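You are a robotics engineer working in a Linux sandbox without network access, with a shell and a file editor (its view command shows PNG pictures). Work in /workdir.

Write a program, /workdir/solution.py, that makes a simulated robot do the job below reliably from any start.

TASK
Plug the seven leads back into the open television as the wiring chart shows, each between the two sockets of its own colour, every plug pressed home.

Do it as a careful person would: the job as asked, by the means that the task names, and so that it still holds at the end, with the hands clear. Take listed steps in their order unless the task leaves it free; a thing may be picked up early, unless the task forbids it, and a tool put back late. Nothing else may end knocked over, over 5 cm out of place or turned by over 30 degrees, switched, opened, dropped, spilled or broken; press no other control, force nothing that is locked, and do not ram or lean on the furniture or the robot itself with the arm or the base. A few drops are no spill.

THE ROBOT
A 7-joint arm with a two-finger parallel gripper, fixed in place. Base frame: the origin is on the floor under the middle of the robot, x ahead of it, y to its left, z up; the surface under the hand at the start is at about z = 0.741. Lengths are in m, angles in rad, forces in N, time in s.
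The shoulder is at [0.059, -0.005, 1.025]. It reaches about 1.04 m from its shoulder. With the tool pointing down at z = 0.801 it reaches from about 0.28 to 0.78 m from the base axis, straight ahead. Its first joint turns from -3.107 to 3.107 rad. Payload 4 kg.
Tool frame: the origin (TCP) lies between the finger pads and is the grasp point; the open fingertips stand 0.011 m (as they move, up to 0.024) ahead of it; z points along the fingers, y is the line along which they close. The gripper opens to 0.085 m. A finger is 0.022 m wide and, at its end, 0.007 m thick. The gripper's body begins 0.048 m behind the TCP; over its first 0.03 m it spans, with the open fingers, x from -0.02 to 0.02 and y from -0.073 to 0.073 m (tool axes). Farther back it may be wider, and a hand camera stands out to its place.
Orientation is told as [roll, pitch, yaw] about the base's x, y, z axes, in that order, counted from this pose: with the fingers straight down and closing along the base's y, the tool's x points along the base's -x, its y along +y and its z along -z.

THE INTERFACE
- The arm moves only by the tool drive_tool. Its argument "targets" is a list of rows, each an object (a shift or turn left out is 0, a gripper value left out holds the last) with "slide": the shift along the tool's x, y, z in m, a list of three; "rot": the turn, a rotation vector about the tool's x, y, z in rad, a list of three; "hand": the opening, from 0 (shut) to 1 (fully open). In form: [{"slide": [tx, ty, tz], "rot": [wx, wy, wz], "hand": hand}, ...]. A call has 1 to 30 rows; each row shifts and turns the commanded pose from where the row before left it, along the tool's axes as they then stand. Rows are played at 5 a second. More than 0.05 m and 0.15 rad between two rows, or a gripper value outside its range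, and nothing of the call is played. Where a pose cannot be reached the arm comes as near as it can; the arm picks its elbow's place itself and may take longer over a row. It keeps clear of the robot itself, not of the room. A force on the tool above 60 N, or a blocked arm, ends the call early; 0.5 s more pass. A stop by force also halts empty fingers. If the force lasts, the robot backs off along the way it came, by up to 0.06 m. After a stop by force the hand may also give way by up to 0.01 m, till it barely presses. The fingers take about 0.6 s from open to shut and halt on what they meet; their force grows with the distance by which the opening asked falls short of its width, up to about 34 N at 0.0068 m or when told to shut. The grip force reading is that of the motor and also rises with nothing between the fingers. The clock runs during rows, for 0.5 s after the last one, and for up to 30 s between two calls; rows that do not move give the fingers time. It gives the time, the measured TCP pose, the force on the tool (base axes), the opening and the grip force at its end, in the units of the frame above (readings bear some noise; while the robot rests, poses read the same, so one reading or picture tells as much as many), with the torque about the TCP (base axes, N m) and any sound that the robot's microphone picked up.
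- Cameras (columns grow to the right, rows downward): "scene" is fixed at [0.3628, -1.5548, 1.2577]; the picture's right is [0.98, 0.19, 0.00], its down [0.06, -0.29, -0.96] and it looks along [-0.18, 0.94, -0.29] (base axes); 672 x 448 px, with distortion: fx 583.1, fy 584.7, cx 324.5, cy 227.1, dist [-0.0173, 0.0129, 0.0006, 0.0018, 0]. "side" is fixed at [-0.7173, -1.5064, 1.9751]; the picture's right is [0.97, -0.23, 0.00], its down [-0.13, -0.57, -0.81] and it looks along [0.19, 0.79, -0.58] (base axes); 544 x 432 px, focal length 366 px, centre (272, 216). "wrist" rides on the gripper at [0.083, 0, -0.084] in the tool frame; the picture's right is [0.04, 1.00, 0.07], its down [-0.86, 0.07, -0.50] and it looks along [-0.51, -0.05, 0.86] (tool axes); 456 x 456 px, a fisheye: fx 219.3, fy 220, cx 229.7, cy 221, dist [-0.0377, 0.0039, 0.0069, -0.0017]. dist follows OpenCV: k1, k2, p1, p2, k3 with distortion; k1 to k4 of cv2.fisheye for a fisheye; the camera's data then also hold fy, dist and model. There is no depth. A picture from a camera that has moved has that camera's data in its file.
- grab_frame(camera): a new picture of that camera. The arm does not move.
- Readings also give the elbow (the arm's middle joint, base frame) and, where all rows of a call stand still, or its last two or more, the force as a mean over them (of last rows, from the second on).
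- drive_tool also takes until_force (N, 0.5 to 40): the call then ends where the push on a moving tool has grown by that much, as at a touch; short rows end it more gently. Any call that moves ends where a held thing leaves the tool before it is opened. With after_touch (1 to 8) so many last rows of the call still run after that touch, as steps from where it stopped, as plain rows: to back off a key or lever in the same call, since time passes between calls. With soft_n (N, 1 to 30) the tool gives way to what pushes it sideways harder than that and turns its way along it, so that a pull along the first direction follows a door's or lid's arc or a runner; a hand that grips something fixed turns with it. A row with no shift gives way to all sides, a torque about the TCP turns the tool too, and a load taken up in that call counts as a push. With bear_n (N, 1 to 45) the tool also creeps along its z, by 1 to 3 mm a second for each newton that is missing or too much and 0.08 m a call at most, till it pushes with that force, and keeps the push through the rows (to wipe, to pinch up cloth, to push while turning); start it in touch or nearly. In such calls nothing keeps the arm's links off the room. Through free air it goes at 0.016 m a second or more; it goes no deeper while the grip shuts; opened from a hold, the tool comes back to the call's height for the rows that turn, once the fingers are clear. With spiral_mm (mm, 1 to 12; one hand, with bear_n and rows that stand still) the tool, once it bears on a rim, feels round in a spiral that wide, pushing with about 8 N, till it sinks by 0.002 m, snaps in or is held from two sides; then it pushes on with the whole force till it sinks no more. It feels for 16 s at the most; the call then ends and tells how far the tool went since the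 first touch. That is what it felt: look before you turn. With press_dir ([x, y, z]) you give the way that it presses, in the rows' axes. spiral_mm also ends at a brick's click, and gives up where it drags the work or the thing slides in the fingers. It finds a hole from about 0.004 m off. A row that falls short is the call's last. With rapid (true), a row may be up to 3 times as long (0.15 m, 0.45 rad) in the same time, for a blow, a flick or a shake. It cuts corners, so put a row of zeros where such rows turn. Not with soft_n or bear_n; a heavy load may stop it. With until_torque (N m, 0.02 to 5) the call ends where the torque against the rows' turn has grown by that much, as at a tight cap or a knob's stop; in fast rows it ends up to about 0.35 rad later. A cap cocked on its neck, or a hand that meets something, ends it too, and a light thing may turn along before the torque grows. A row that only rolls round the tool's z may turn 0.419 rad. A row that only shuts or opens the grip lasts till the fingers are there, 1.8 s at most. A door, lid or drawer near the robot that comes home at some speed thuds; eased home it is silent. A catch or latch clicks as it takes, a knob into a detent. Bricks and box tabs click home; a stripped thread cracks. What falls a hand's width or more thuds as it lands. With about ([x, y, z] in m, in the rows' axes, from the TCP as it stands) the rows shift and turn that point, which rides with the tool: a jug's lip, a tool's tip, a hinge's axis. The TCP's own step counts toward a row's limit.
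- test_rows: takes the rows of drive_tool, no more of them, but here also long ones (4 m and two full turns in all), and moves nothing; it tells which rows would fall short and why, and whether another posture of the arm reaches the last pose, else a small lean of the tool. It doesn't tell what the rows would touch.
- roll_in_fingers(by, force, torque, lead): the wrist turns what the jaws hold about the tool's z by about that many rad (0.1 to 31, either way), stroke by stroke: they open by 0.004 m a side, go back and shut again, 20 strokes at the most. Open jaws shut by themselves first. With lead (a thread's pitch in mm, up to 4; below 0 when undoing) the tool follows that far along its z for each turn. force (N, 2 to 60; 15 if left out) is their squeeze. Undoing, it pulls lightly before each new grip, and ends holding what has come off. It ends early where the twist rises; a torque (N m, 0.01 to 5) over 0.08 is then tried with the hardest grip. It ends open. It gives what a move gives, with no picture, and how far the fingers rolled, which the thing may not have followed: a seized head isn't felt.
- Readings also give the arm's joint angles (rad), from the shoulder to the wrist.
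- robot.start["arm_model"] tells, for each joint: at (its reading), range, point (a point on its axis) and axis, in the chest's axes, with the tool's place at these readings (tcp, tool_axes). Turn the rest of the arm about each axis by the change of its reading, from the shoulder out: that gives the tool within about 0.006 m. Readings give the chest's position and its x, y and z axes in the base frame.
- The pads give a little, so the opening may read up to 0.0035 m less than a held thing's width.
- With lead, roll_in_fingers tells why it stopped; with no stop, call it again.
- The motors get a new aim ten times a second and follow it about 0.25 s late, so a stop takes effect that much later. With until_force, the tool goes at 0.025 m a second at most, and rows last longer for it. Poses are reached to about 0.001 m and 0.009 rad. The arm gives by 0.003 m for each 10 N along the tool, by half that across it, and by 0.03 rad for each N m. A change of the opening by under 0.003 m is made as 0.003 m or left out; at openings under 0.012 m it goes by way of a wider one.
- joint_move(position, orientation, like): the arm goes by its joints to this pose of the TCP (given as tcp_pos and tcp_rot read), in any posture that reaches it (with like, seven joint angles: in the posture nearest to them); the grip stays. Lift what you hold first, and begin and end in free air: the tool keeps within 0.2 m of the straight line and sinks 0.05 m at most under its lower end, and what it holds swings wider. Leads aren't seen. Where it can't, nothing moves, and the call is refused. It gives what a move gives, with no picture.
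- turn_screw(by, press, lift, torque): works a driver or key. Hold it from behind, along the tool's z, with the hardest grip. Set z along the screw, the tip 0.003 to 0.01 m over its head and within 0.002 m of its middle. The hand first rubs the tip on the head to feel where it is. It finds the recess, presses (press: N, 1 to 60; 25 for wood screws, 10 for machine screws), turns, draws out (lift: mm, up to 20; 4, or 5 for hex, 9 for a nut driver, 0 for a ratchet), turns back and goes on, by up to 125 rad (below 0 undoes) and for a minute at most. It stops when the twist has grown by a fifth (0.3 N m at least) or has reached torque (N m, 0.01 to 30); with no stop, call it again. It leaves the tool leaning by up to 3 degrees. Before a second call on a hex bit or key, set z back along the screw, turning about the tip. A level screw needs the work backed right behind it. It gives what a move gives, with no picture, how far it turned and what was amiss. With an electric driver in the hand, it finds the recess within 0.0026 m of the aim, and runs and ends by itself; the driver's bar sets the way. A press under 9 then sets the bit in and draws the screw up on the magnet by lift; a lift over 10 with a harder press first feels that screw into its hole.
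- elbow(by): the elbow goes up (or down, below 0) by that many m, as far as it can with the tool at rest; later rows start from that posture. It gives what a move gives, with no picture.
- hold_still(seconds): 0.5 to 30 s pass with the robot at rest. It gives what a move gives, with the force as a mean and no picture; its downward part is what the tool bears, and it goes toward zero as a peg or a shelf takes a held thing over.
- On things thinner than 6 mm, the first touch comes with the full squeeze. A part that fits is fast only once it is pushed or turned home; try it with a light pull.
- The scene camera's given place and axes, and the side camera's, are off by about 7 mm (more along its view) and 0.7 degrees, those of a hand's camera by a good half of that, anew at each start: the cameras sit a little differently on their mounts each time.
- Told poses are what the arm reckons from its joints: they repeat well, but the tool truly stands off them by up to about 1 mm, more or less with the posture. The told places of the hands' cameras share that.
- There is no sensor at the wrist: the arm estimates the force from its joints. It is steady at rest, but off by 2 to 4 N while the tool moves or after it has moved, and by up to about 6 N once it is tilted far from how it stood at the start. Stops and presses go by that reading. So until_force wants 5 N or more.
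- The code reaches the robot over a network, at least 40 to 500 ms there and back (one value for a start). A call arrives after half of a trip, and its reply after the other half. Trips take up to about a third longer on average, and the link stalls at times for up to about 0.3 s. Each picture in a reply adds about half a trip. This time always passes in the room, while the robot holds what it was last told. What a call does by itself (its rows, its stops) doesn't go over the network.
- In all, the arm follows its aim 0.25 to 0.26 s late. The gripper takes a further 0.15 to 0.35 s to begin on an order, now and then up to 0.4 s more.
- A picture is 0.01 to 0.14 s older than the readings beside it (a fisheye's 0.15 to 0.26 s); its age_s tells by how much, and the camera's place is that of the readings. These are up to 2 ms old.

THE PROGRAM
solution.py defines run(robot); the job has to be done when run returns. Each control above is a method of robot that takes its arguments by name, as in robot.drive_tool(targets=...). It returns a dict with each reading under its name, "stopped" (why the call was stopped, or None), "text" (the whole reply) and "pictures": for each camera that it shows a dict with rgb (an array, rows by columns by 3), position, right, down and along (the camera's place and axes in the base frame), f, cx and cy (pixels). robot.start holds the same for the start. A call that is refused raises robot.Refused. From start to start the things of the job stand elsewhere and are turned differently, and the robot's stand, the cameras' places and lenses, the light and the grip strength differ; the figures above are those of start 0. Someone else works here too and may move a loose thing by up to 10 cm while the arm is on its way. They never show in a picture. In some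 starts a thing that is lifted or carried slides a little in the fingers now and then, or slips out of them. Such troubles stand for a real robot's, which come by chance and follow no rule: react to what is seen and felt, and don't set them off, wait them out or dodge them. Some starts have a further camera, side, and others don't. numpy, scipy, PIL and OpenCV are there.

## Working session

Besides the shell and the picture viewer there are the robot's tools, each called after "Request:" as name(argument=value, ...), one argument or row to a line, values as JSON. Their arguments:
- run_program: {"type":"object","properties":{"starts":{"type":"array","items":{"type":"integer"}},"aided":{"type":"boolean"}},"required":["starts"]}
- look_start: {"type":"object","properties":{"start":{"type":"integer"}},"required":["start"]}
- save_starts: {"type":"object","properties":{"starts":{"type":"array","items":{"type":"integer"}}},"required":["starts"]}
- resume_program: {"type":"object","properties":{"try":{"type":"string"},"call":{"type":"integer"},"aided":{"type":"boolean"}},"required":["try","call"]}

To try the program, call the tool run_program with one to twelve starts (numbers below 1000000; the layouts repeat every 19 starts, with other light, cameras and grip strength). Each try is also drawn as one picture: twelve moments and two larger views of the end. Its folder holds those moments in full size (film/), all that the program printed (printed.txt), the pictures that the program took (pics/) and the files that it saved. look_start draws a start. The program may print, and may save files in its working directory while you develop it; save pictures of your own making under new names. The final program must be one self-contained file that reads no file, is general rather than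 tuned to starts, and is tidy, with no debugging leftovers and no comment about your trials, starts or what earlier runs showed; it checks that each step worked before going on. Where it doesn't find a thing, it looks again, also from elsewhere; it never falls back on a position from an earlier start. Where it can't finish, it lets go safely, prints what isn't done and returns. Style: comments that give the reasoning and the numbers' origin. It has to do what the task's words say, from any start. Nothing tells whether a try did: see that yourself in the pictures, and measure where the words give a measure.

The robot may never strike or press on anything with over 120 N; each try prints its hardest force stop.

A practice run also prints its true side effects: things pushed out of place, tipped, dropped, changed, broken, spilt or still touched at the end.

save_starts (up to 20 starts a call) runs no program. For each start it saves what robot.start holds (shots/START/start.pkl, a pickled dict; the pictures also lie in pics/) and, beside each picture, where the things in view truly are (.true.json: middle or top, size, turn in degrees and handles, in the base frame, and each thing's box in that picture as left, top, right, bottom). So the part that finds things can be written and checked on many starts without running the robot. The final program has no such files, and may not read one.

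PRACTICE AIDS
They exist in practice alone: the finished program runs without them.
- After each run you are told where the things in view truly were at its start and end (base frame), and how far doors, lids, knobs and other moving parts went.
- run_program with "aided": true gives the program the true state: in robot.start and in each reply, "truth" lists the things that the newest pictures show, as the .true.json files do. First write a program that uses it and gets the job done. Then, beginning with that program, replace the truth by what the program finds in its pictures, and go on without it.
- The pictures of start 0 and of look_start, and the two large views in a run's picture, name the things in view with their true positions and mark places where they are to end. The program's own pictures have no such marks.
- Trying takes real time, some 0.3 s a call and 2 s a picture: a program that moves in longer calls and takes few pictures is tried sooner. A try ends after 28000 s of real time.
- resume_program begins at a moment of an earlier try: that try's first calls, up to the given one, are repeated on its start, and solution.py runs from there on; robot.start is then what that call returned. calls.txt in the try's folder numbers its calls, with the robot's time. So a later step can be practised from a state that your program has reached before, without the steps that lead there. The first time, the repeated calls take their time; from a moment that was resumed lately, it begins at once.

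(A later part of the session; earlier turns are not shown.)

```bash
cd /workdir && cat src/p6_job.py
```

```text
# ---------------------------------------------------------------------------
# The job
# ---------------------------------------------------------------------------

# Socket tops over the floor, to a centimetre: the told bench height and the television's.
NOMINAL_HEIGHT = 0.741 - BENCH_Z
# Below this merit a fit is not taken for a plug; above the second it surely is one.
LEAST_MERIT, SURE_MERIT = 0.15, 0.5


def viewpoint(target, distance, yaw, pitch):
    """The hand's pose that has a target a little above the picture's middle, clear of the pads."""
    R = tool_axes((0, pitch, yaw))
    return Pose(target - R @ (np.array([0.083, 0, -0.084]) + distance * np.array([-0.2, 0, 0.98])), R)


# A plug's way to the pose 'home': in a socket or, with no socket, on the ground. 'lying' is where
# the lead's other plug will then lie, if it is free.
Plan = collections.namedtuple('Plan', 'cost grasp socket home lying route')


def path_of(plan):
    """All the hand's way, from over the plug to its place and up again."""
    tool, end = plan.grasp.tool, plan.home * plan.grasp.held.inverse()
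    route = sum(plan.route(tool, plan.grasp.held, plan.home), [])
    return [tool.shifted(0.06 * UP), tool] + route + [end, end.shifted(0.04 * UP)]


class Lead:
    def __init__(self, name, sockets, paint):
        self.name, self.sockets, self.paint = name, sockets, paint
        self.seated = []        # the sockets that hold its plugs
        self.loose = []         # the poses of its other plugs, as far as they are known
        self.misses = 0         # how often it was taken in hand without a plug going in


class Job:
    def __init__(self, robot):
        self.robot, self.arm = robot, Arm(robot)
        self.room, self.leads, self.lookouts = None, [], []
        self.random = np.random.default_rng(0)

    # Looking

    def look(self):
        view = self.arm.look()
        view.blank_chart(self.room.chart)
        return view

    def look_from(self, poses):
        return [self.look() for pose in poses if self.arm.get_ready([pose], self.room)]

    def survey(self):
        """Finds the television, the chart and the leads, and calibrates the camera on the way."""
        arm, start = self.arm, self.robot.start
        views = [View(start['pictures']['wrist'], arm.pose, arm.opening, arm.mount)]
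        high, R = NOMINAL_HEIGHT + 0.28, tool_axes((0, 0.2, np.pi))
        arm.follow([arm.pose.shifted(max(high - arm.pose.p[2], 0) * UP)])
        arm.grip(0.034)
        arm.state = self.robot.joint_move(position=[0.44, -0.08, high],
                                          orientation=tool_rpy(R).tolist(), like=NEUTRAL)
        for x, y in ((0.46, -0.08), (0.46, 0.1), (0.46, -0.26), (0.36, 0.3), (0.36, -0.45)):
            arm.follow([Pose((x, y, high), R)])
            views.append(arm.look())
            tv = find_tv(views, NOMINAL_HEIGHT)
            if tv is not None:
                break
        else:
            raise Setback('the television is not to be seen')
        # Until the chart is found, it is taken to stand right behind the television.
        self.room = Room(tv, tv * Pose((0.15, 0, BENCH_Z), turn((0, -CHART_SLOPE, 0))))
        yaw, near = azimuth(tv.p), []
        for y, distance, quarters, pitch in (
                (0, 0.33, 2, 0.3), (-0.1, 0.27, 3, 0.4), (0.1, 0.27, 3, -0.1), (0.1, 0.27, 2, 0.6),
                (-0.1, 0.27, 2, 0.6), (-0.1, 0.27, 1, -0.1), (0.1, 0.27, 1, 0.4)):
            pose = viewpoint(tv.out((0, y, 0)), distance, yaw + quarters * np.pi / 2, pitch)
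            if arm.get_ready([self.room.raised(pose)], self.room):
                near.append(arm.look())
        fit = calibrate(near, tv)
        if fit is None:
            raise Setback('the sockets are not to be made out')
        tv, arm.mount = fit
        wiring = socket_colours(near, tv)
        self.room = Room(tv, find_chart(views + near, tv, wiring) or self.room.chart)
        tints = {name: colour for name, (_, colour) in wiring.items()}
        bench = bench_tint(near, tv)
        self.leads = [Lead(name, pair, Paint(name, tints, bench)) for name, (pair, _) in wiring.items()]
        # From the middle outward, so that no lead has to be laid out across a finished one.
        self.leads.sort(key=lambda lead: abs(SOCKETS[lead.sockets, 1].mean()))
        self.lookouts = [(view, tv) for view in near]
        DBGS('scene', tv=tv, chart=self.room.chart, mount=arm.mount, wiring=wiring, bench=bench)
        for view in near:
            view.blank_chart(self.room.chart)
        views = near + self.bench_views()
        for lead in self.leads:
            self.spot(lead, views)

    def bench_views(self):
        tv = self.room.tv
        places = [tv.out((x, y, BENCH_Z))
                  for x, y in ((0.15, 0.36), (-0.08, 0.36), (-0.08, -0.34), (0.15, -0.34))]
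        return self.look_from([self.room.raised(viewpoint(place, 0.3, azimuth(place) + np.pi, 0.35))
                               for place in places])

    def plugs_in(self, views, lead, around, reach, count):
        """Up to 'count' of the lead's loose plugs that the views show near a place, surest first."""
        tv = self.room.tv
        seated = list(tv.out(SOCKETS[lead.seated] + BODY_HALF[0] * UP))
        places = [place for place in plug_candidates(views, lead.paint, tv, around, reach, seated)
                  if all(np.linalg.norm(place - anchor) < CORD_LENGTH + 0.03 for anchor in seated)]
        found = []
        for place in places[:8]:
            merit, plug = fit_plug(views, lead.paint, tv, place)
            others = [*tv.out(SOCKETS - 0.005 * UP), *seated, *(other.p for _, other in found)]
            if merit > LEAST_MERIT and np.linalg.norm(others - plug.p, axis=1).min() > 0.012:
                found.append((merit, plug))
            if sum(merit > SURE_MERIT for merit, _ in found) >= count:
                break
        return [self.at_rest(plug) for _, plug in sorted(found, key=lambda f: -f[0])[:count]]

    def spot(self, lead, views):
        lead.loose = self.plugs_in(views, lead, self.room.tv.out((0.08, 0, 0)), (0.35, 0.65),
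                                   2 - len(lead.seated))

    def at_rest(self, plug):
        """Evens out the noise of a fit where the plug plainly lies flat on the bench."""
        local = self.room.tv.inverse() * plug
        height = BENCH_Z + BODY_HALF[2]
        if abs(local.R[2, 2]) > np.cos(0.12) and local.p[2] < height + 1.5 * MM:
            local = Pose((*local.p[:2], height), turn(azimuth(local.R[:, 0]) * UP))
        return self.room.tv * local

    def tv_views(self, count):
        """Pictures from the first so many places that the television was surveyed from."""
        return self.look_from([self.room.tv * tv.inverse() * view.tool
                               for view, tv in self.lookouts[:count]])

    def follow_tv(self):
        """Checks from above that the television, which lies loose, is where it was."""
        for _ in range(3):
            views = self.tv_views(1)
            shift = views and tv_shift(*self.lookouts[0], views[0], self.room.tv)
            DBG('   tv shift', shift and shift.p * 1e3, shift and rotvec(shift.R)[2])
            # The arm's own reckoning is off by up to a millimetre.
            if not shift or np.abs(shift.out(SOCKETS) - SOCKETS).max() < 1.5 * MM:
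                break
            self.room.tv = self.room.tv * shift

    def close_views(self, plug):
        """Pictures of a plug from three sides, as low as the hand may go."""
        room, choices = self.room, []
        for yaw in azimuth(plug.p) + np.array([np.pi, 2.1, -2.1, 1.0, -1.0]):
            poses = []
            # The fingers stay beside the plug, where they do not hide it.
            for shift in ((-0.04, 0.1, 0), (-0.15, 0, 0), (-0.04, -0.1, 0)):
                R = tool_axes((0, 0, yaw))
                pose = eased(Pose(plug.p + R @ shift + 0.07 * UP, R))
                while room.air_under(pose.out(room.hull)).min() < 0.04 or room.brushing([pose, pose]):
                    pose = pose.shifted(0.01 * UP)
                if room.passable([pose, pose]) and len(self.arm.kinematics.postures(pose)) > 5:
                    poses.append(pose)
            choices.append((sum(0.4 + plug.p[2] - pose.p[2] for pose in poses) - 0.02 * len(choices), poses))
        return self.look_from(max(choices, key=lambda choice: choice[0])[1])

    def inspect(self, lead, plug):
        """Finds a plug, and its neighbours, anew from close by, since they may have been moved."""
        views = self.close_views(plug)
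        for other in self.leads:
            for near in [q for q in other.loose if q is plug or q.gap(plug)[0] < 0.07]:
                other.loose.remove(near)
                found = self.plugs_in(views, other, near.p, (0.11, 0.11), 1) if views else []
                DBGS('inspect', name=other.name, n=len(views), guess=near, found=found, seated=list(other.seated))
                DBG('   seen', other.name, len(views), [(self.room.tv.into(q.p) * 1e3).round(1) for q in [near] + found], [DBGypr(self.room.tv.inverse() * q) for q in found], [DBGT(other.name, q) for q in found])
                other.loose += found
                if near is plug:
                    seen = found
        if not seen:
            lead.loose = []
            raise Setback('its plug is not where it was expected')
        return seen[0]

    def check_sockets(self):
        """Looks whether a plug has come out again: its socket's slot then shows."""
        views = self.tv_views(len(self.lookouts))
        slots = collections.Counter(k for view in views for k, _ in sight_slots(view, self.room.tv, 1.5 * MM))
        DBGS('check', n=len(views), seated=[k for lead in self.leads for k in lead.seated])
        DBG('slots', dict(slots))

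    # Planning

    def furnish(self, without=()):
        self.room.furnish([k for lead in self.leads for k in lead.seated],
                          [plug for lead in self.leads for plug in lead.loose if plug not in without],
                          [lead.sockets for lead in self.leads if len(lead.seated) == 2])

    def routes(self, lead, cost, grasp, socket, home, lying):
        """The plans that bring a grasped plug to a pose, one for each way of turning."""
        tool, end = grasp.tool, home * grasp.held.inverse()
        for yaw in both_ways(azimuth(upright(end.R)[:, 0]) - azimuth(upright(tool.R)[:, 0])):
            plan = Plan(cost + grasp.cost + 0.2 * abs(yaw), grasp, socket, home, lying, None)
            if not lead.seated:
                others = [other.p for other in lead.loose if other is not grasp.plug]
                trail = others[0] if others else (tool * grasp.held).out((-CORD_LENGTH / 2, 0, 0))
                # The free plug lands 45 mm too far out and is then drawn into line by its cord.
                yield plan._replace(route=functools.partial(
                    free_route, room=self.room, trail=trail, landing=lying.out((0.045, 0, 0)), yaw=yaw))
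                continue
            anchor = self.room.tv.out(SOCKETS[lead.seated[0]])
            for orbit in both_ways(azimuth(home.p - anchor) - azimuth(tool.p - anchor)):
                # An arch swung round by an angle is twisted by twice that, less the plug's turn.
                twist = ((2 * orbit - yaw) / 4) ** 2 + 3 * max(abs(orbit) - np.pi, 0)
                yield plan._replace(cost=plan.cost + twist, route=functools.partial(
                    tethered_route, anchor=anchor, orbit=orbit, yaw=yaw))

    def to_sockets(self, lead, ways):
        for socket, other in (lead.sockets, lead.sockets[::-1]):
            if socket not in lead.seated:
                cost, lying = (0, None) if lead.seated else drapes(socket, other, self.room)[0]
                for grasp, flip in itertools.product(ways, (0, 1)):
                    yield from self.routes(lead, cost, grasp, socket, seat(self.room.tv, socket, flip), lying)

    def to_ground(self, lead, ways):
        """Plans that lay a plug where it is easy to take: a detour, priced above all sound plans."""
        room = self.room
        for grasp in ways:
            places = drapes(lead.seated[0], sum(lead.sockets) - lead.seated[0], room) if lead.seated \
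                else berths(grasp.tool.p, room)
            for cost, place in places[:5]:
                spin = turn((azimuth(place.R[:, 0]) - azimuth(grasp.plug.R[:, 0])) * UP)
                home = Pose(place.p, spin @ grasp.plug.R)
                pads, rest = room.hand_clearance(home * grasp.held.inverse(), grasp.width + 0.01)
                air = min(pads, rest - 0.003, room.air_under(home.out(PLUG_HULL)).min())
                home = home.shifted(np.clip(0.002 - air, 0, 0.03) * UP)
                lying = None if lead.seated else place.nudged([-CORD_LENGTH - 0.028, 0, 0, 0, 0, np.pi])
                useless = 4.0 * (home.gap(grasp.plug)[0] < 0.02)
                yield from self.routes(lead, 12 + cost + useless, grasp, None, home, lying)

    def choose(self, lead, plans, margin_of):
        """The cheapest plan that the hand has room for and the arm can follow, or None."""
        room, best = self.room, None
        # What has failed is not simply done again: each miss blurs the costs some more.
        blur = collections.defaultdict(lambda: self.random.uniform(0, min(lead.misses, 4)))
        plans = [plan._replace(cost=plan.cost + blur[id(plan.grasp)] + blur[plan.home.out((1, 1, 1)).tobytes()])
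                 for plan in plans]
        for plan in sorted(plans, key=lambda plan: plan.cost):
            if best and plan.cost > best.cost:
                break
            path = path_of(plan)
            if room.hand_clearance(path[-2], plan.grasp.width + 0.01)[1] < 0.003 or not room.passable(path):
                continue
            cost = plan.cost + 2 * room.brushing(path)
            if best is None or cost < best.cost:
                margin = margin_of(path)
                cost += 15 * max(0.2 - margin, 0)
                if margin > 0.03 and (best is None or cost < best.cost):
                    best = plan._replace(cost=cost)
                    DBG('    option', cost, 'margin', margin, 'brush', room.brushing(path))
        DBGP(best, room.tv)
        return best

    def plan(self, lead):
        firm, rough = [], []
        for plug in lead.loose:
            self.furnish([plug])
            firm += grasps(plug, self.room)
            rough += hauls(plug, self.room)
        self.furnish(lead.loose)
        plan = self.choose(lead, [*self.to_sockets(lead, firm), *self.to_ground(lead, rough)],
                           lambda path: max([-1] + [m for m, _ in self.arm.postures_for(path, self.room)]))
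        if plan is None:
            raise Setback('there is no way to take its plug')
        return plan

    # Handling

    def take(self, lead, plan):
        """Lowers the open hand round a plug and closes it. Returns the plug's pose in the hand."""
        arm, room, grasp = self.arm, self.room, plan.grasp
        arm.grip(grasp.opening)
        if not arm.get_ready(path_of(plan), room):
            raise Setback('the arm did not get over its plug')
        # The hand's back may press on the cord and shift the plug, so it is watched on the way.
        plug, tool = grasp.plug, grasp.tool
        for height in (0.02, 0, 0, 0):
            arm.follow([tool.shifted(height * UP)], 0.3, 8)
            misfit, seen = track_plug(self.look(), lead.paint, room.tv, plug)
            DBG('   near', height, misfit, (seen.p - plug.p) * 1e3, DBGypr(room.tv.inverse() * seen), bool(arm.state['stopped']), (arm.pose.p - tool.p) * 1e3, DBGT(lead.name, seen))
            DBGS('near', name=lead.name, guess=plug, plug=seen, h=height, seated=list(lead.seated))
            if misfit > 0.7:
                raise Setback('its plug went out of sight')
            plug = seen
            spin = turn(rotvec(plug.R @ grasp.plug.R.T) * UP)
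            tool = Pose(plug.p + spin @ (grasp.tool.p - grasp.plug.p), spin @ grasp.tool.R)
            tool.p[2] = grasp.tool.p[2]
            if height:
                arm.follow([tool.shifted(height * UP)], 0.3)
            elif np.all(np.array(arm.pose.gap(tool)) < (2 * MM, 0.12)):
                break
        held = arm.pose.inverse() * plug
        arm.grip(0)
        DBG('   width', arm.opening, 'wanted', grasp.width, arm.force)
        if arm.opening < CORD_RADIUS:
            raise Setback('the fingers closed on nothing')
        return held

    def settle_grip(self, lead, grasp, held):
        """Makes sure that the pads lie flat on the plug, and looks how it sits between them."""
        if abs(self.arm.opening - grasp.width) > MM:
            DBGS('badgrip', name=lead.name, view=self.look() and 0)
            self.arm.drive([{}] * 10)
            DBG('   width now', self.arm.opening)
        if abs(self.arm.opening - grasp.width) > 1.5 * MM:
            raise Setback('the pads did not close flat on its plug')
        return self.check_held(lead, grasp, squared_up(held, np.argmax(np.abs(grasp.held.R[1]))), 0)

    def check_held(self, lead, grasp, held, noise):
        """The plug's pose in the hand, looked at anew, as it may have slid."""
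        if abs(self.arm.opening - grasp.width) > 2.5 * MM:
            raise Setback('its plug slipped in the fingers')
        view = self.arm.look()
        misfit, seen = fit_held(view, lead.paint, held)
        DBG('   held', misfit, held.into(seen.p) * 1e3, np.degrees(rotvec(held.R.T @ seen.R)), self.arm.opening, DBGT(lead.name, self.arm.pose * seen))
        DBGS('held', name=lead.name, guess=held, seen=seen)
        return squared_up(seen, np.argmax(np.abs(held.R[1]))) if held.gap(seen)[0] > noise else held

    def carry(self, plan, held):
        arm = self.arm
        for path, guard in zip(plan.route(arm.pose, held, plan.home), (15, None, 15)):
            if path and not arm.follow(path, 0.4, guard):
                DBG('   carry stop', arm.state['stopped'], arm.force, arm.opening, arm.joints)
                raise Setback('the lead was held back or lost on the way')

    def feel(self, top, down):
        """Sets the plug down with about 7 N (the arm gives 3 mm). Returns how far it got past 'top'."""
        self.arm.follow([top.shifted(-0.003 * down), top.shifted(0.003 * down)], 0.07)
        reached = self.arm.pose.p - top.p
        return reached

    def push(self, down):
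        """Pushes harder, 4 N at a time, until the plug snaps in, starts to pivot or 40 N are reached."""
        arm, start = self.arm, self.arm.pose
        # The arm gives more along the tool than across it, so the load is built up at a slant.
        slanted = unit(down + 0.55 * (start.R[:, 2] @ down) * start.R[:, 2])
        force = arm.force + 7 * down
        for way in [slanted] * 3 + [down] * 12:
            moved = arm.drive([{'slide': (0.002 * way @ start.R).tolist()}])
            load = (force - arm.force) @ down
            DBG('    push', (arm.pose.p - start.p) @ self.room.tv.R * 1e3, (arm.force - force) @ self.room.tv.R, arm.snapped)
            if not moved or load > (14 if arm.snapped else 40) \
                    or np.linalg.norm(np.cross(arm.pose.p - start.p, down)) > 2.5 * MM:
                break
        arm.drive([{'slide': (-0.45 * MM * max(load, 0) * slanted @ start.R).tolist()}])

    def press_home(self, plan, held):
        """Feels for the slot and presses the held plug in until it snaps.

        The first millimetre of a slot is free, so the tip is in it when it gets that much deeper
        than beside it. It is lifted between tries: dragged about, a plug pivots in the fingers.
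        """
        arm, home, down = self.arm, plan.home, plan.home.R[:, 0]
        arm.snapped = False
        top = (home * held.inverse()).shifted(-TIP_LENGTH * down)
        DBGS('press', top=top, home=home, held=held, socket=plan.socket)
        beside = 0.006 * home.R[:, 2]
        if not arm.follow([top.shifted(beside - 0.007 * down)], 0.3, 10):
            raise Setback('something is in the way over its socket')
        for _ in range(3):
            depth = self.feel(top.shifted(beside), down) @ down
            top = top.shifted(depth * down)
            DBG('   level', depth * 1e3, arm.force)
            if depth < 1.8 * MM:
                break
        else:
            raise Setback('its socket is not to be felt')
        # The aim is least sure in the direction of the lean, which the camera looks along.
        pads = unit(top.R[:, 1] - (top.R[:, 1] @ down) * down)
        grid = plane_grid(7 * MM, 5 * MM, 0.25 * MM)
        chance = np.exp(-np.hypot(grid[..., 0] / 1.2, grid[..., 1] / 0.7) / MM)
        offsets = grid @ np.array([np.cross(pads, down), pads, down])
        pushes = 0
        for _ in range(18):
            aim = top.shifted(offsets.reshape(-1, 3)[cv2.blur(chance, (9, 9)).argmax()])
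            arm.follow([arm.pose.shifted(-0.008 * down), aim.shifted(-0.007 * down)], 0.1)
            depth = self.feel(aim, down) @ down
            tried = arm.pose.shifted(-depth * down)
            DBG('   feel', (tried.p - top.p) @ self.room.tv.R * 1e3, depth * 1e3, arm.force)
            if depth > 0.75 * MM:
                self.push(down)
                sunk = (arm.pose.p - top.p) @ down
                DBG('   pushed', (arm.pose.p - top.p) @ self.room.tv.R * 1e3, arm.snapped, arm.force)
                DBGS('pushed', pose=arm.pose, snapped=arm.snapped, top=top)
                if not arm.snapped and sunk > 4 * MM:
                    # Half way in it stands by itself, and a fresh grip takes out any wedging.
                    arm.grip(plan.grasp.width + 0.008)
                    arm.follow([tried.shifted(0.002 * down)], 0.1)
                    arm.grip(0)
                    arm.follow([arm.pose.shifted(0.003 * down)], 0.1)
                    self.push(down)
                    DBG('   pushed again', (arm.pose.p - top.p) @ self.room.tv.R * 1e3, arm.snapped, arm.opening)
                pushes += 1
                if arm.snapped or pushes == 2 or sunk > 4 * MM:
                    break
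            else:
                top = top.shifted(0.3 * depth * down)
            chance /= 1 + (1.4 * MM / (np.linalg.norm(top.p + offsets - tried.p, axis=-1) + 0.2 * MM)) ** 6
        if not arm.snapped:
            raise Setback('its plug did not snap in')

    def set_down(self, lead, grasp, held):
        """Lays a plug that cannot go on where it is easy to take again, or else where it is."""
        arm, room = self.arm, self.room
        if arm.opening < CORD_RADIUS:
            return
        plan = self.choose(lead, self.to_ground(lead, [grasp._replace(tool=arm.pose, held=held)]),
                           lambda path: arm.margin_from_here(path[2:], room))
        if plan is None or not arm.follow(path_of(plan)[2:-1], 0.4, 15):
            air = min(room.hand_clearance(arm.pose, arm.opening)) - 0.015
            arm.follow([arm.pose.shifted(-max(air, 0) * UP)], 0.4, 8)
        else:
            lead.loose = [plug for plug in (plan.home, plan.lying) if plug]

    def let_go(self):
        """Opens the fingers and draws the hand up, out of the cords."""
        arm = self.arm
        arm.grip(max(arm.opening, 0.012) + 0.01)
        free = arm.follow([arm.pose.shifted(0.04 * UP)], 0.5, 8)
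        free &= arm.follow([arm.pose.toward(self.room.above(arm.pose), 0.5)], 0.5, 10)
        DBG('   withdrew', free, arm.force)
        arm.rise(self.room)

    def plug_one(self, lead):
        """Takes one loose plug of a lead to its socket."""
        self.furnish()
        self.follow_tv()
        if not lead.loose:
            self.spot(lead, self.tv_views(5) + self.bench_views())
        if not lead.loose:
            raise Setback('its plug is not to be seen')
        inspected, plug = [], lead.loose[0] if len(lead.loose) == 1 else self.plan(lead).grasp.plug
        while plug not in inspected:
            inspected.append(self.inspect(lead, plug))
            plan = self.plan(lead)
            plug = plan.grasp.plug
        try:
            held = self.take(lead, plan)
            lead.loose = []
            try:
                if plan.socket is None:
                    self.carry(plan, held)
                    self.arm.follow([plan.home * held.inverse()], 0.3, 6)
                    lead.loose.append(plan.home)
                    lead.misses += 1
                else:
                    held = self.settle_grip(lead, plan.grasp, held)
                    self.carry(plan, held)
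                    held = self.check_held(lead, plan.grasp, held, 1.5 * MM)
                    self.press_home(plan, held)
                    lead.seated.append(plan.socket)
                    lead.misses = 0
            except Setback:
                self.set_down(lead, plan.grasp, held)
                raise
            lead.loose += [plan.lying] if plan.lying else []
        finally:
            self.let_go()

    def wire(self):
        for _ in range(2):
            for lead in self.leads:
                for _ in range(5):
                    if len(lead.seated) == 2:
                        break
                    DBG('==', lead.name, len(lead.seated), 't', self.arm.state['time_s'], DBGN())
                    try:
                        self.plug_one(lead)
                    except Setback as setback:
                        print(f'{lead.name} lead: {setback}')
                        lead.misses += 1
            self.furnish()
            self.check_sockets()
            if all(len(lead.seated) == 2 for lead in self.leads):
                break


def run(robot):
    job = Job(robot)
    job.survey()
    job.wire()
    print('seated', {lead.name: len(lead.seated) for lead in job.leads})
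```

```bash
cd /workdir && cat src/p2_scene.py src/wrap.py; cat build.py lg.sh ed.py
```

```text
# ---------------------------------------------------------------------------
# Pictures, the television and the chart
# ---------------------------------------------------------------------------

class View:
    """One picture of the wrist's fisheye camera, with the hand's pose when it was taken."""

    def __init__(self, picture, tool, opening, mount):
        self.rgb = np.asarray(picture['rgb'], np.float32)
        self.focal = np.array([picture['f'], picture.get('fy', picture['f'])])
        self.centre = np.array([picture['cx'], picture['cy']])
        self.dist = picture['dist']
        u, _, vt = np.linalg.svd(np.array([picture[k] for k in ('right', 'down', 'along')]).T)
        self.told = Pose(picture['position'], u @ vt)
        self.tool, self.opening = tool, opening
        self.camera = self.told.nudged(mount)
        self.free = self._free_pixels()
        self.striking = unlike(self.rgb, cv2.medianBlur(np.uint8(self.rgb), 61))

    def project(self, points):
        q = self.camera.into(points)
        r = np.hypot(q[..., 0], q[..., 1]) + 1e-12
        t = np.minimum(np.arctan2(r, q[..., 2]), 1.5)
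        k, t2 = self.dist, t * t
        bent = t * (1 + t2 * (k[0] + t2 * (k[1] + t2 * (k[2] + t2 * k[3]))))
        return q[..., :2] * (bent / r)[..., None] * self.focal + self.centre

    def _free_pixels(self):
        """1 where the picture shows the room: inside the lens's circle and beside the hand."""
        free = np.zeros(self.rgb.shape[:2], np.uint8)
        rim = self.project(self.camera.out((np.tan(1.11), 0, 1)))       # the lens sees 130 degrees
        cv2.circle(free, self.centre.astype(int), int(rim[0] - self.centre[0]), 1, -1)
        for low, high in hand_boxes(self.opening)[:9]:
            self._blank(free, self.tool.out(box_surface(low, high, 0.02)))
        return free.astype(np.float32)

    def _blank(self, mask, points):
        pixels = np.round(self.project(points)).astype(np.int32)
        cv2.fillConvexPoly(mask, cv2.convexHull(pixels), 0)

    def blank_chart(self, chart):
        """Leaves out the chart and its stand, tile by tile since the lens bends it."""
        tile = np.array([CHART_HEIGHT / 4, CHART_HALF_WIDTH / 3, 0])
        for corner in itertools.product(range(4), range(-3, 3), [0]):
            face = chart.out(box_surface(corner * tile, corner * tile + tile, 1))
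            self._blank(self.free, np.vstack([face, face * (1, 1, 0) + chart.p * UP]))

    def sample(self, points):
        """Colours at a grid of points, and whether they are in sight."""
        pixels = self.project(points)
        return look_up(self.rgb, pixels), look_up(self.free, pixels) > 0.99


def look_up(image, pixels):
    return cv2.remap(image, pixels.astype(np.float32), None, cv2.INTER_LINEAR)


def tint(rgb):
    """Two colour ratios, which shade leaves alone, and the brightness, all as logarithms.

    The 12 grey levels added keep the grain of dark pixels from looking like colour.
    """
    r, g, b = np.moveaxis(np.log(np.asarray(rgb, np.float32) + 12), -1, 0)
    return np.stack([(r - g) * 0.707, (r + g - 2 * b) * 0.408, (r + g + b) / 3], -1)


def pattern_of(rgb):
    """A picture made ready for matching: tints, the brightness played down as steel glares."""
    return tint(cv2.GaussianBlur(np.float32(rgb), (0, 0), 1)) * np.float32([1, 1, 0.3])


def tv_drawing(step, parts):
    """Parts of the television as seen from above, rows along x and columns along y."""
    grid = plane_grid(0.135, 0.218, step) / MM
    rgb = np.full(grid.shape, STEEL, np.float32)
    for x0, x1, y0, y1, _, colour in parts:
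        rgb[((grid[..., :2] >= (x0, y0)) & (grid[..., :2] <= (x1, y1))).all(-1)] = colour
    return rgb


def plane_picture(views, points):
    """The views merged on a plane, the nearest counting most; grey where none sees it."""
    total, weights = 0.15, 0.001
    for view in views:
        rgb, seen = view.sample(points)
        weight = (seen / np.linalg.norm(points - view.camera.p, axis=-1) ** 6)[..., None]
        total, weights = total + rgb * weight, weights + weight
    return pattern_of(total / weights)


def best_match(picture, pattern):
    """Best correlation of a pattern, and its offset in pixels from the picture's middle."""
    scores = cv2.matchTemplate(picture, pattern, cv2.TM_CCOEFF_NORMED)
    peak = np.unravel_index(scores.argmax(), scores.shape)
    return scores.max(), np.array(peak) - (np.array(scores.shape) - 1) / 2


def find_tv(views, height):
    """The television's pose to about a centimetre, anywhere in reach, or None."""
    step, middle = 5 * MM, np.array([0.5, 0.0, height])
    picture = plane_picture(views, middle - 0.012 * UP + plane_grid(0.7, 0.7, step))
    drawing, size, found = pattern_of(tv_drawing(step, TV_PARTS)), len(picture), []
    for degrees in range(-60, 61, 2):
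        spin = cv2.getRotationMatrix2D((size // 2, size // 2), -degrees, 1)
        turned = cv2.warpAffine(picture, spin, (size, size), borderMode=cv2.BORDER_REFLECT)
        score, offset = best_match(turned[20:-20, 20:-20], drawing)
        R = turn(np.radians(degrees) * UP)
        found.append((score, Pose(middle + R[:, :2] @ offset * step, R)))
    # The chart shows the same shapes, but only the real thing has slots.
    for score, tv in sorted(found, key=lambda f: -f[0])[:20]:
        DBG('tv score', score, sum(len(sight_slots(view, tv, 18 * MM)) for view in views))
        if max(len(sight_slots(view, tv, 18 * MM)) for view in views) >= 5:
            return tv
    return None


def find_chart(views, tv, wiring):
    """The pose of the chart that shows this wiring, or None. The hand has to stay off it."""
    step, found = 5 * MM, []
    drawing = 0.5 * tv_drawing(step / CHART_SCALE, TV_PARTS[2:8]) + 70     # printed in pastel
    middle = (np.array(drawing.shape[:2]) - 1) / 2
    for name, (pair, _) in wiring.items():
        ends = np.round(middle + SOCKETS[pair, :2] * CHART_SCALE / step).astype(int)[:, ::-1]
        cv2.line(drawing, ends[0], ends[1], COLOURS[name])
        for end in ends:
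            cv2.rectangle(drawing, end - (2, 1), end + (2, 1), COLOURS[name], -1)
    drawing = pattern_of(drawing)
    strip = plane_grid(len(drawing) // 2 * step, 0.4, step) + (CHART_MIDDLE, 0, 0)

    def try_plane(back, yaw):
        chart = tv * Pose((back, 0, BENCH_Z), turn(yaw * UP) @ turn((0, -CHART_SLOPE, 0)))
        score, offset = best_match(plane_picture(views, chart.out(strip)), drawing)
        found.append((score, back, yaw, chart.shifted(chart.R[:, 1] * offset[1] * step)))

    for back, yaw in itertools.product(np.arange(0.14, 0.36, 0.015), np.arange(-0.4, 0.41, 0.1)):
        try_plane(back, yaw)
    _, back, yaw, _ = max(found, key=lambda f: f[0])
    for i, j in itertools.product(range(-2, 3), repeat=2):
        try_plane(back + 0.004 * i, yaw + 0.025 * j)
    score, back, yaw, chart = max(found, key=lambda f: f[0])
    DBG('chart score', score, back, yaw, tv.into(chart.p))
    return chart if score > 0.35 else None


def slot_pattern(step):
    """A socket's top: a dark slot, 6 mm by 9 to 13 mm, in a lighter block."""
    grid = np.abs(plane_grid(8 * MM, 10 * MM, step)) / MM
    slot = np.clip(3.5 - grid[..., 0], 0, 1) * np.clip((7 - grid[..., 1]) / 3, 0, 1)
    return cv2.GaussianBlur((1 - slot).astype(np.float32), (0, 0), 0.8 * MM / step)


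def sight_slots(view, tv, reach):
    """(socket number, pixel) for the slots seen within reach of where they are expected."""
    step = 0.5 * MM
    pattern = slot_pattern(step)
    patch = plane_grid(8 * MM + reach, 10 * MM + reach, step)
    maps = {}
    for k, socket in enumerate(SOCKETS):
        rgb, seen = view.sample(tv.out(socket + patch))
        ray = view.camera.p - tv.out(socket)
        if seen.all() and np.linalg.norm(ray) < 0.45 and unit(ray)[2] > 0.55:
            maps[k] = cv2.matchTemplate(rgb.max(-1), pattern, cv2.TM_CCOEFF_NORMED)
    if not maps:
        return []
    # All slots of one picture are off by nearly the same, which rules out look-alikes.
    shared = sum(cv2.GaussianBlur(np.maximum(m, 0) ** 2, (0, 0), 2) for m in maps.values())
    rows, cols = np.indices(shared.shape)
    row, col = np.unravel_index(shared.argmax(), shared.shape)
    near = np.hypot(rows - row, cols - col) * step < 4 * MM
    sightings = []
    for k, m in maps.items():
        i, j = np.unravel_index((m * near).argmax(), m.shape)
        if m[i, j] < 0.55 or min(i, j) == 0 or max(i, j) == len(m) - 1:
            continue
        peak = np.array([i + vertex(*m[i - 1:i + 2, j]), j + vertex(*m[i, j - 1:j + 2])])
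        offset = np.append((peak - (len(m) - 1) / 2) * step, 0)
        sightings.append((k, view.project(tv.out(SOCKETS[k] + offset))))
    return sightings


def vertex(before, at, after):
    """Where the parabola through three samples peaks, counted from the middle one."""
    return np.clip(0.5 * (after - before) / np.maximum(2 * at - before - after, 1e-6), -1, 1)


def calibrate(views, tv):
    """Fits the television's pose and the camera's offset on its mount to the slots seen.

    The told camera is several millimetres off, a slot forgives half of one. Views with the
    wrist turned different ways tell the two unknowns apart. Returns (tv, mount), or None.
    """
    def place(x):
        for view in views:
            view.camera = view.told.nudged(x[:6])
        return tv.nudged(x[6:])

    def misfit(x):
        slots = place(x).out(SOCKETS)
        errors = [view.project(slots[[k for k, _ in seen]]) - [pixel for _, pixel in seen]
                  for view, seen in zip(views, sightings) if seen]
        return np.append(np.concatenate(errors), 10 * x[:6])

    x = np.zeros(12)
    for reach, tolerance in ((18 * MM, 1.5), (8 * MM, 0.5), (3 * MM, 0.25)):
        fitted = place(x)
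        sightings = [sight_slots(view, fitted, reach) for view in views]
        if sum(len(seen) >= 3 for seen in sightings) < 4:
            return None
        fit = least_squares(misfit, x, loss='cauchy', f_scale=tolerance, x_scale=MM)
        x = fit.x
        DBG('cal', [len(s) for s in sightings], np.median(np.abs(fit.fun)), x * 1e3)
    return (place(x), x[:6]) if np.median(np.abs(fit.fun)) < 0.4 else None


def socket_colours(views, tv):
    """Names the sockets by their colour: {name: (its two socket numbers, their tint)}."""
    top = MM * np.array([[(x, y, 0) for x in (-7, 7.5) for y in range(-8, 9, 2)]])
    tints = []
    for socket in SOCKETS:
        samples = [view.sample(tv.out(socket + top)) for view in views]
        seen = np.array([np.median(tint(rgb[0]), 0) for rgb, free in samples if free.all()])
        # Glare only ever adds light, so the darker half of the views shows the paint itself.
        tints.append(np.median(seen[seen[:, 2] <= np.median(seen[:, 2])], 0))
    tints = np.array(tints)
    wanted = np.repeat(tint(list(COLOURS.values())), 2, axis=0)
    _, order = linear_sum_assignment((((wanted[:, None] - tints) * (1, 1, 0.4)) ** 2).sum(-1))
    return {name: (list(pair), tints[pair].mean(0))
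            for name, pair in zip(COLOURS, order.reshape(-1, 2))}


def bench_tint(views, tv):
    """The bench's colour, from the strips beside the television."""
    strips = np.hstack([plane_grid(0.1, 0.06, 0.01) + (0, y, BENCH_Z) for y in (-0.32, 0.32)])
    samples = [view.sample(tv.out(strips)) for view in views]
    return np.median(tint(np.vstack([rgb[seen] for rgb, seen in samples])), 0)


def tv_shift(before, tv_before, now, tv):
    """How the television has moved, in its own frame, between two like views; or None."""
    grid = plane_grid(0.25, 0.33, MM) + (0, 0, -0.011)
    on_tv = np.uint8((np.abs(grid[..., :2]) < (0.13, 0.21)).all(-1))
    sift, features = cv2.SIFT_create(), []
    for view, frame, mask in ((before, tv_before, on_tv), (now, tv, 1)):
        rgb, seen = view.sample(frame.out(grid))
        features.append(sift.detectAndCompute(np.uint8(rgb.mean(-1)), np.uint8(seen * mask)))
    (old, old_marks), (new, new_marks) = features
    if min(len(old), len(new)) < 10:
        return None
    pairs = np.float32([(old[a.queryIdx].pt, new[a.trainIdx].pt)
                        for a, b in cv2.BFMatcher().knnMatch(old_marks, new_marks, 2)
                        if a.distance < 0.7 * b.distance])
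    if len(pairs) < 10:
        return None
    places = np.float32(pairs[..., ::-1] + grid[0, 0, :2] / MM)
    move, agree = cv2.estimateAffinePartial2D(places[:, 0].copy(), places[:, 1].copy(),
                                              ransacReprojThreshold=1.5)
    if move is None or agree.sum() < 10:
        return None
    return Pose((*(move[:, 2] * MM), 0), turn(np.arctan2(move[1, 0], move[0, 0]) * UP))



import pickle, time, traceback
_LOG = {'pics': [], 'events': [], 'calls': []}
_LAST = {}
def _plain(x):
    if isinstance(x, Pose): return ('Pose', x.p, x.R)
    if isinstance(x, (list, tuple)): return [_plain(y) for y in x]
    if isinstance(x, dict): return {k: _plain(v) for k, v in x.items()}
    return x
def DBGS(tag, **k):
    _LOG['events'].append(dict(tag=tag, pic=len(_LOG['pics']) - 1, call=len(_LOG['calls']), **_plain(k)))
def DBGN():
    return f"pic {len(_LOG['pics'])} call {len(_LOG['calls'])} real {time.time() - _LAST['t0']:.0f} cpu {time.process_time():.0f}"
def DBGypr(P):
    a = Rotation.from_matrix(P.R).as_euler('ZYX', degrees=True); a[2] = (a[2] + 45) % 180 - 45
    return np.round(a).astype(int)
def DBGP(p, tv):
    if p is None: return print('   plan none')
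    g = p.grasp; k = p.route.keywords; end = p.home * g.held.inverse()
    DBG('   plan', p.cost, 'plug', (tv.into(g.plug.p)[:2] * 1e3).round().astype(int), 'GROUND' if p.socket is None else 'socket', (tv.into(p.home.p)[:2] * 1e3).round().astype(int), 'w', round(g.width * 1e3), 'slant', round(np.degrees(np.arctan2(g.held.R[0, 0], g.held.R[2, 0]))), 'g', g.cost, 'lean', (-end.R[:, 2] @ tv.R)[:2].round(1), 'lying', p.lying and (tv.into(p.lying.p)[:2] * 1e3).round().astype(int), 'yaw', k['yaw'], 'orbit', k.get('orbit'))
    DBGS('plan', plug=g.plug, tool=g.tool, held=g.held, home=p.home, socket=p.socket, lying=p.lying, width=g.width)
def DBGT(name, pose):
    T = [t for t in _LAST.get('truth') or [] if t['name'] == name + ' plug']
    if not T: return ''
    c = pose.out((0.004, 0, 0)); t = min(T, key=lambda t: np.linalg.norm(t['centre'] - c))
    return f"TRUE-est {np.round((t['centre'] - c) @ pose.R * 1e3, 1)} tilt {t.get('tilt')}"
class _Spy:
    def __init__(s, r):
        s.r = r; s.start = r.start; s.Refused = r.Refused; s.state = r.start
    def __getattr__(s, n):
        def f(**k):
            _LOG['calls'].append([n, {a: (len(b) if a == 'targets' else b) for a, b in k.items()}])
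            out = getattr(s.r, n)(**k)
            if 'tcp_pos' in out: s.state = out
            _LOG['calls'][-1].append({a: b for a, b in out.items() if a not in ('pictures', 'truth', 'text', 'chest axes', 'chest position')})
            if n == 'grab_frame':
                _LAST['truth'] = out.get('truth')
                _LOG['pics'].append(dict(pictures={c: {a: b for a, b in p.items() if a != 'rgb'} for c, p in out['pictures'].items()}, call=len(_LOG['calls']), truth=out.get('truth'), state={a: s.state[a] for a in ('tcp_pos', 'tcp_rot', 'grip_width', 'joint angles', 'time_s')}))
            return out
        return f
_run = run
def run(robot):
    _LAST['t0'] = time.time()
    _LOG['start'] = {k: v for k, v in robot.start.items() if k != 'pictures'}
    try:
        _run(_Spy(robot))
    except Exception:
        print(traceback.format_exc())
    print('END', DBGN())
    pickle.dump(_LOG, open('log.pkl', 'wb'))
    print(' ' * 2500 + '.')
"""build.py dev|final [wrapper]: joins src/p*.py into core.py (with DBG) and solution.py"""
import sys,glob,re,ast
src=''.join(open(f).read() for f in sorted(glob.glob('/workdir/src/p*.py')))
DBG='''
def DBG(*a):
    with np.printoptions(precision=2,suppress=True,linewidth=200):
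        print(*[round(float(x),4 if abs(x)<0.1 else 2) if isinstance(x,(float,np.floating)) else x for x in a])
'''
open('/workdir/core.py','w').write(src+DBG+open('/workdir/src/wrap.py').read())
if len(sys.argv)>1 and sys.argv[1]=='dev':
    open('/workdir/solution.py','w').write(src+DBG+''.join(open('/workdir/src/'+w).read() for w in ['wrap.py']+sys.argv[2:]))
if len(sys.argv)>1 and sys.argv[1]=='final':
    kill=set()
    for n in ast.walk(ast.parse(src)):
        if isinstance(n,ast.Expr) and isinstance(n.value,ast.Call) and getattr(n.value.func,'id','').startswith('DBG'):
            kill|=set(range(n.lineno-1,n.end_lineno))
    out=''.join(l for i,l in enumerate(src.splitlines(True)) if i not in kill)
    ast.parse(out); open('/workdir/solution.py','w').write(out.rstrip()+'\n')
#!/bin/bash
# lg.sh run [filter-out regex]
grep -v -E "${2:-^    option|^   posture|^   fit|^cal|tv score|hover}|^ *\.$" runs/$1/printed.txt | tr -s ' ' | sed 's/\[ /[/g; s/ \]/]/g' | cut -c1-${W:-210}
def sub(path, old, new):
    path='/workdir/src/'+{'1':'p1_model','2':'p2_scene','3':'p3_plugs','4':'p4_arm','5':'p5_plan','6':'p6_job'}.get(str(path),path)+'.py'
    s=open(path).read(); assert s.count(old)==1,(path,old,s.count(old)); open(path,'w').write(s.replace(old,new))
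def cut(path, a, b, new):
    path='/workdir/src/'+{'1':'p1_model','2':'p2_scene','3':'p3_plugs','4':'p4_arm','5':'p5_plan','6':'p6_job'}.get(str(path),path)+'.py'
    s=open(path).read(); i=s.index(a); j=s.index(b,i+1) if b else len(s); open(path,'w').write(s[:i]+new+s[j:])
```

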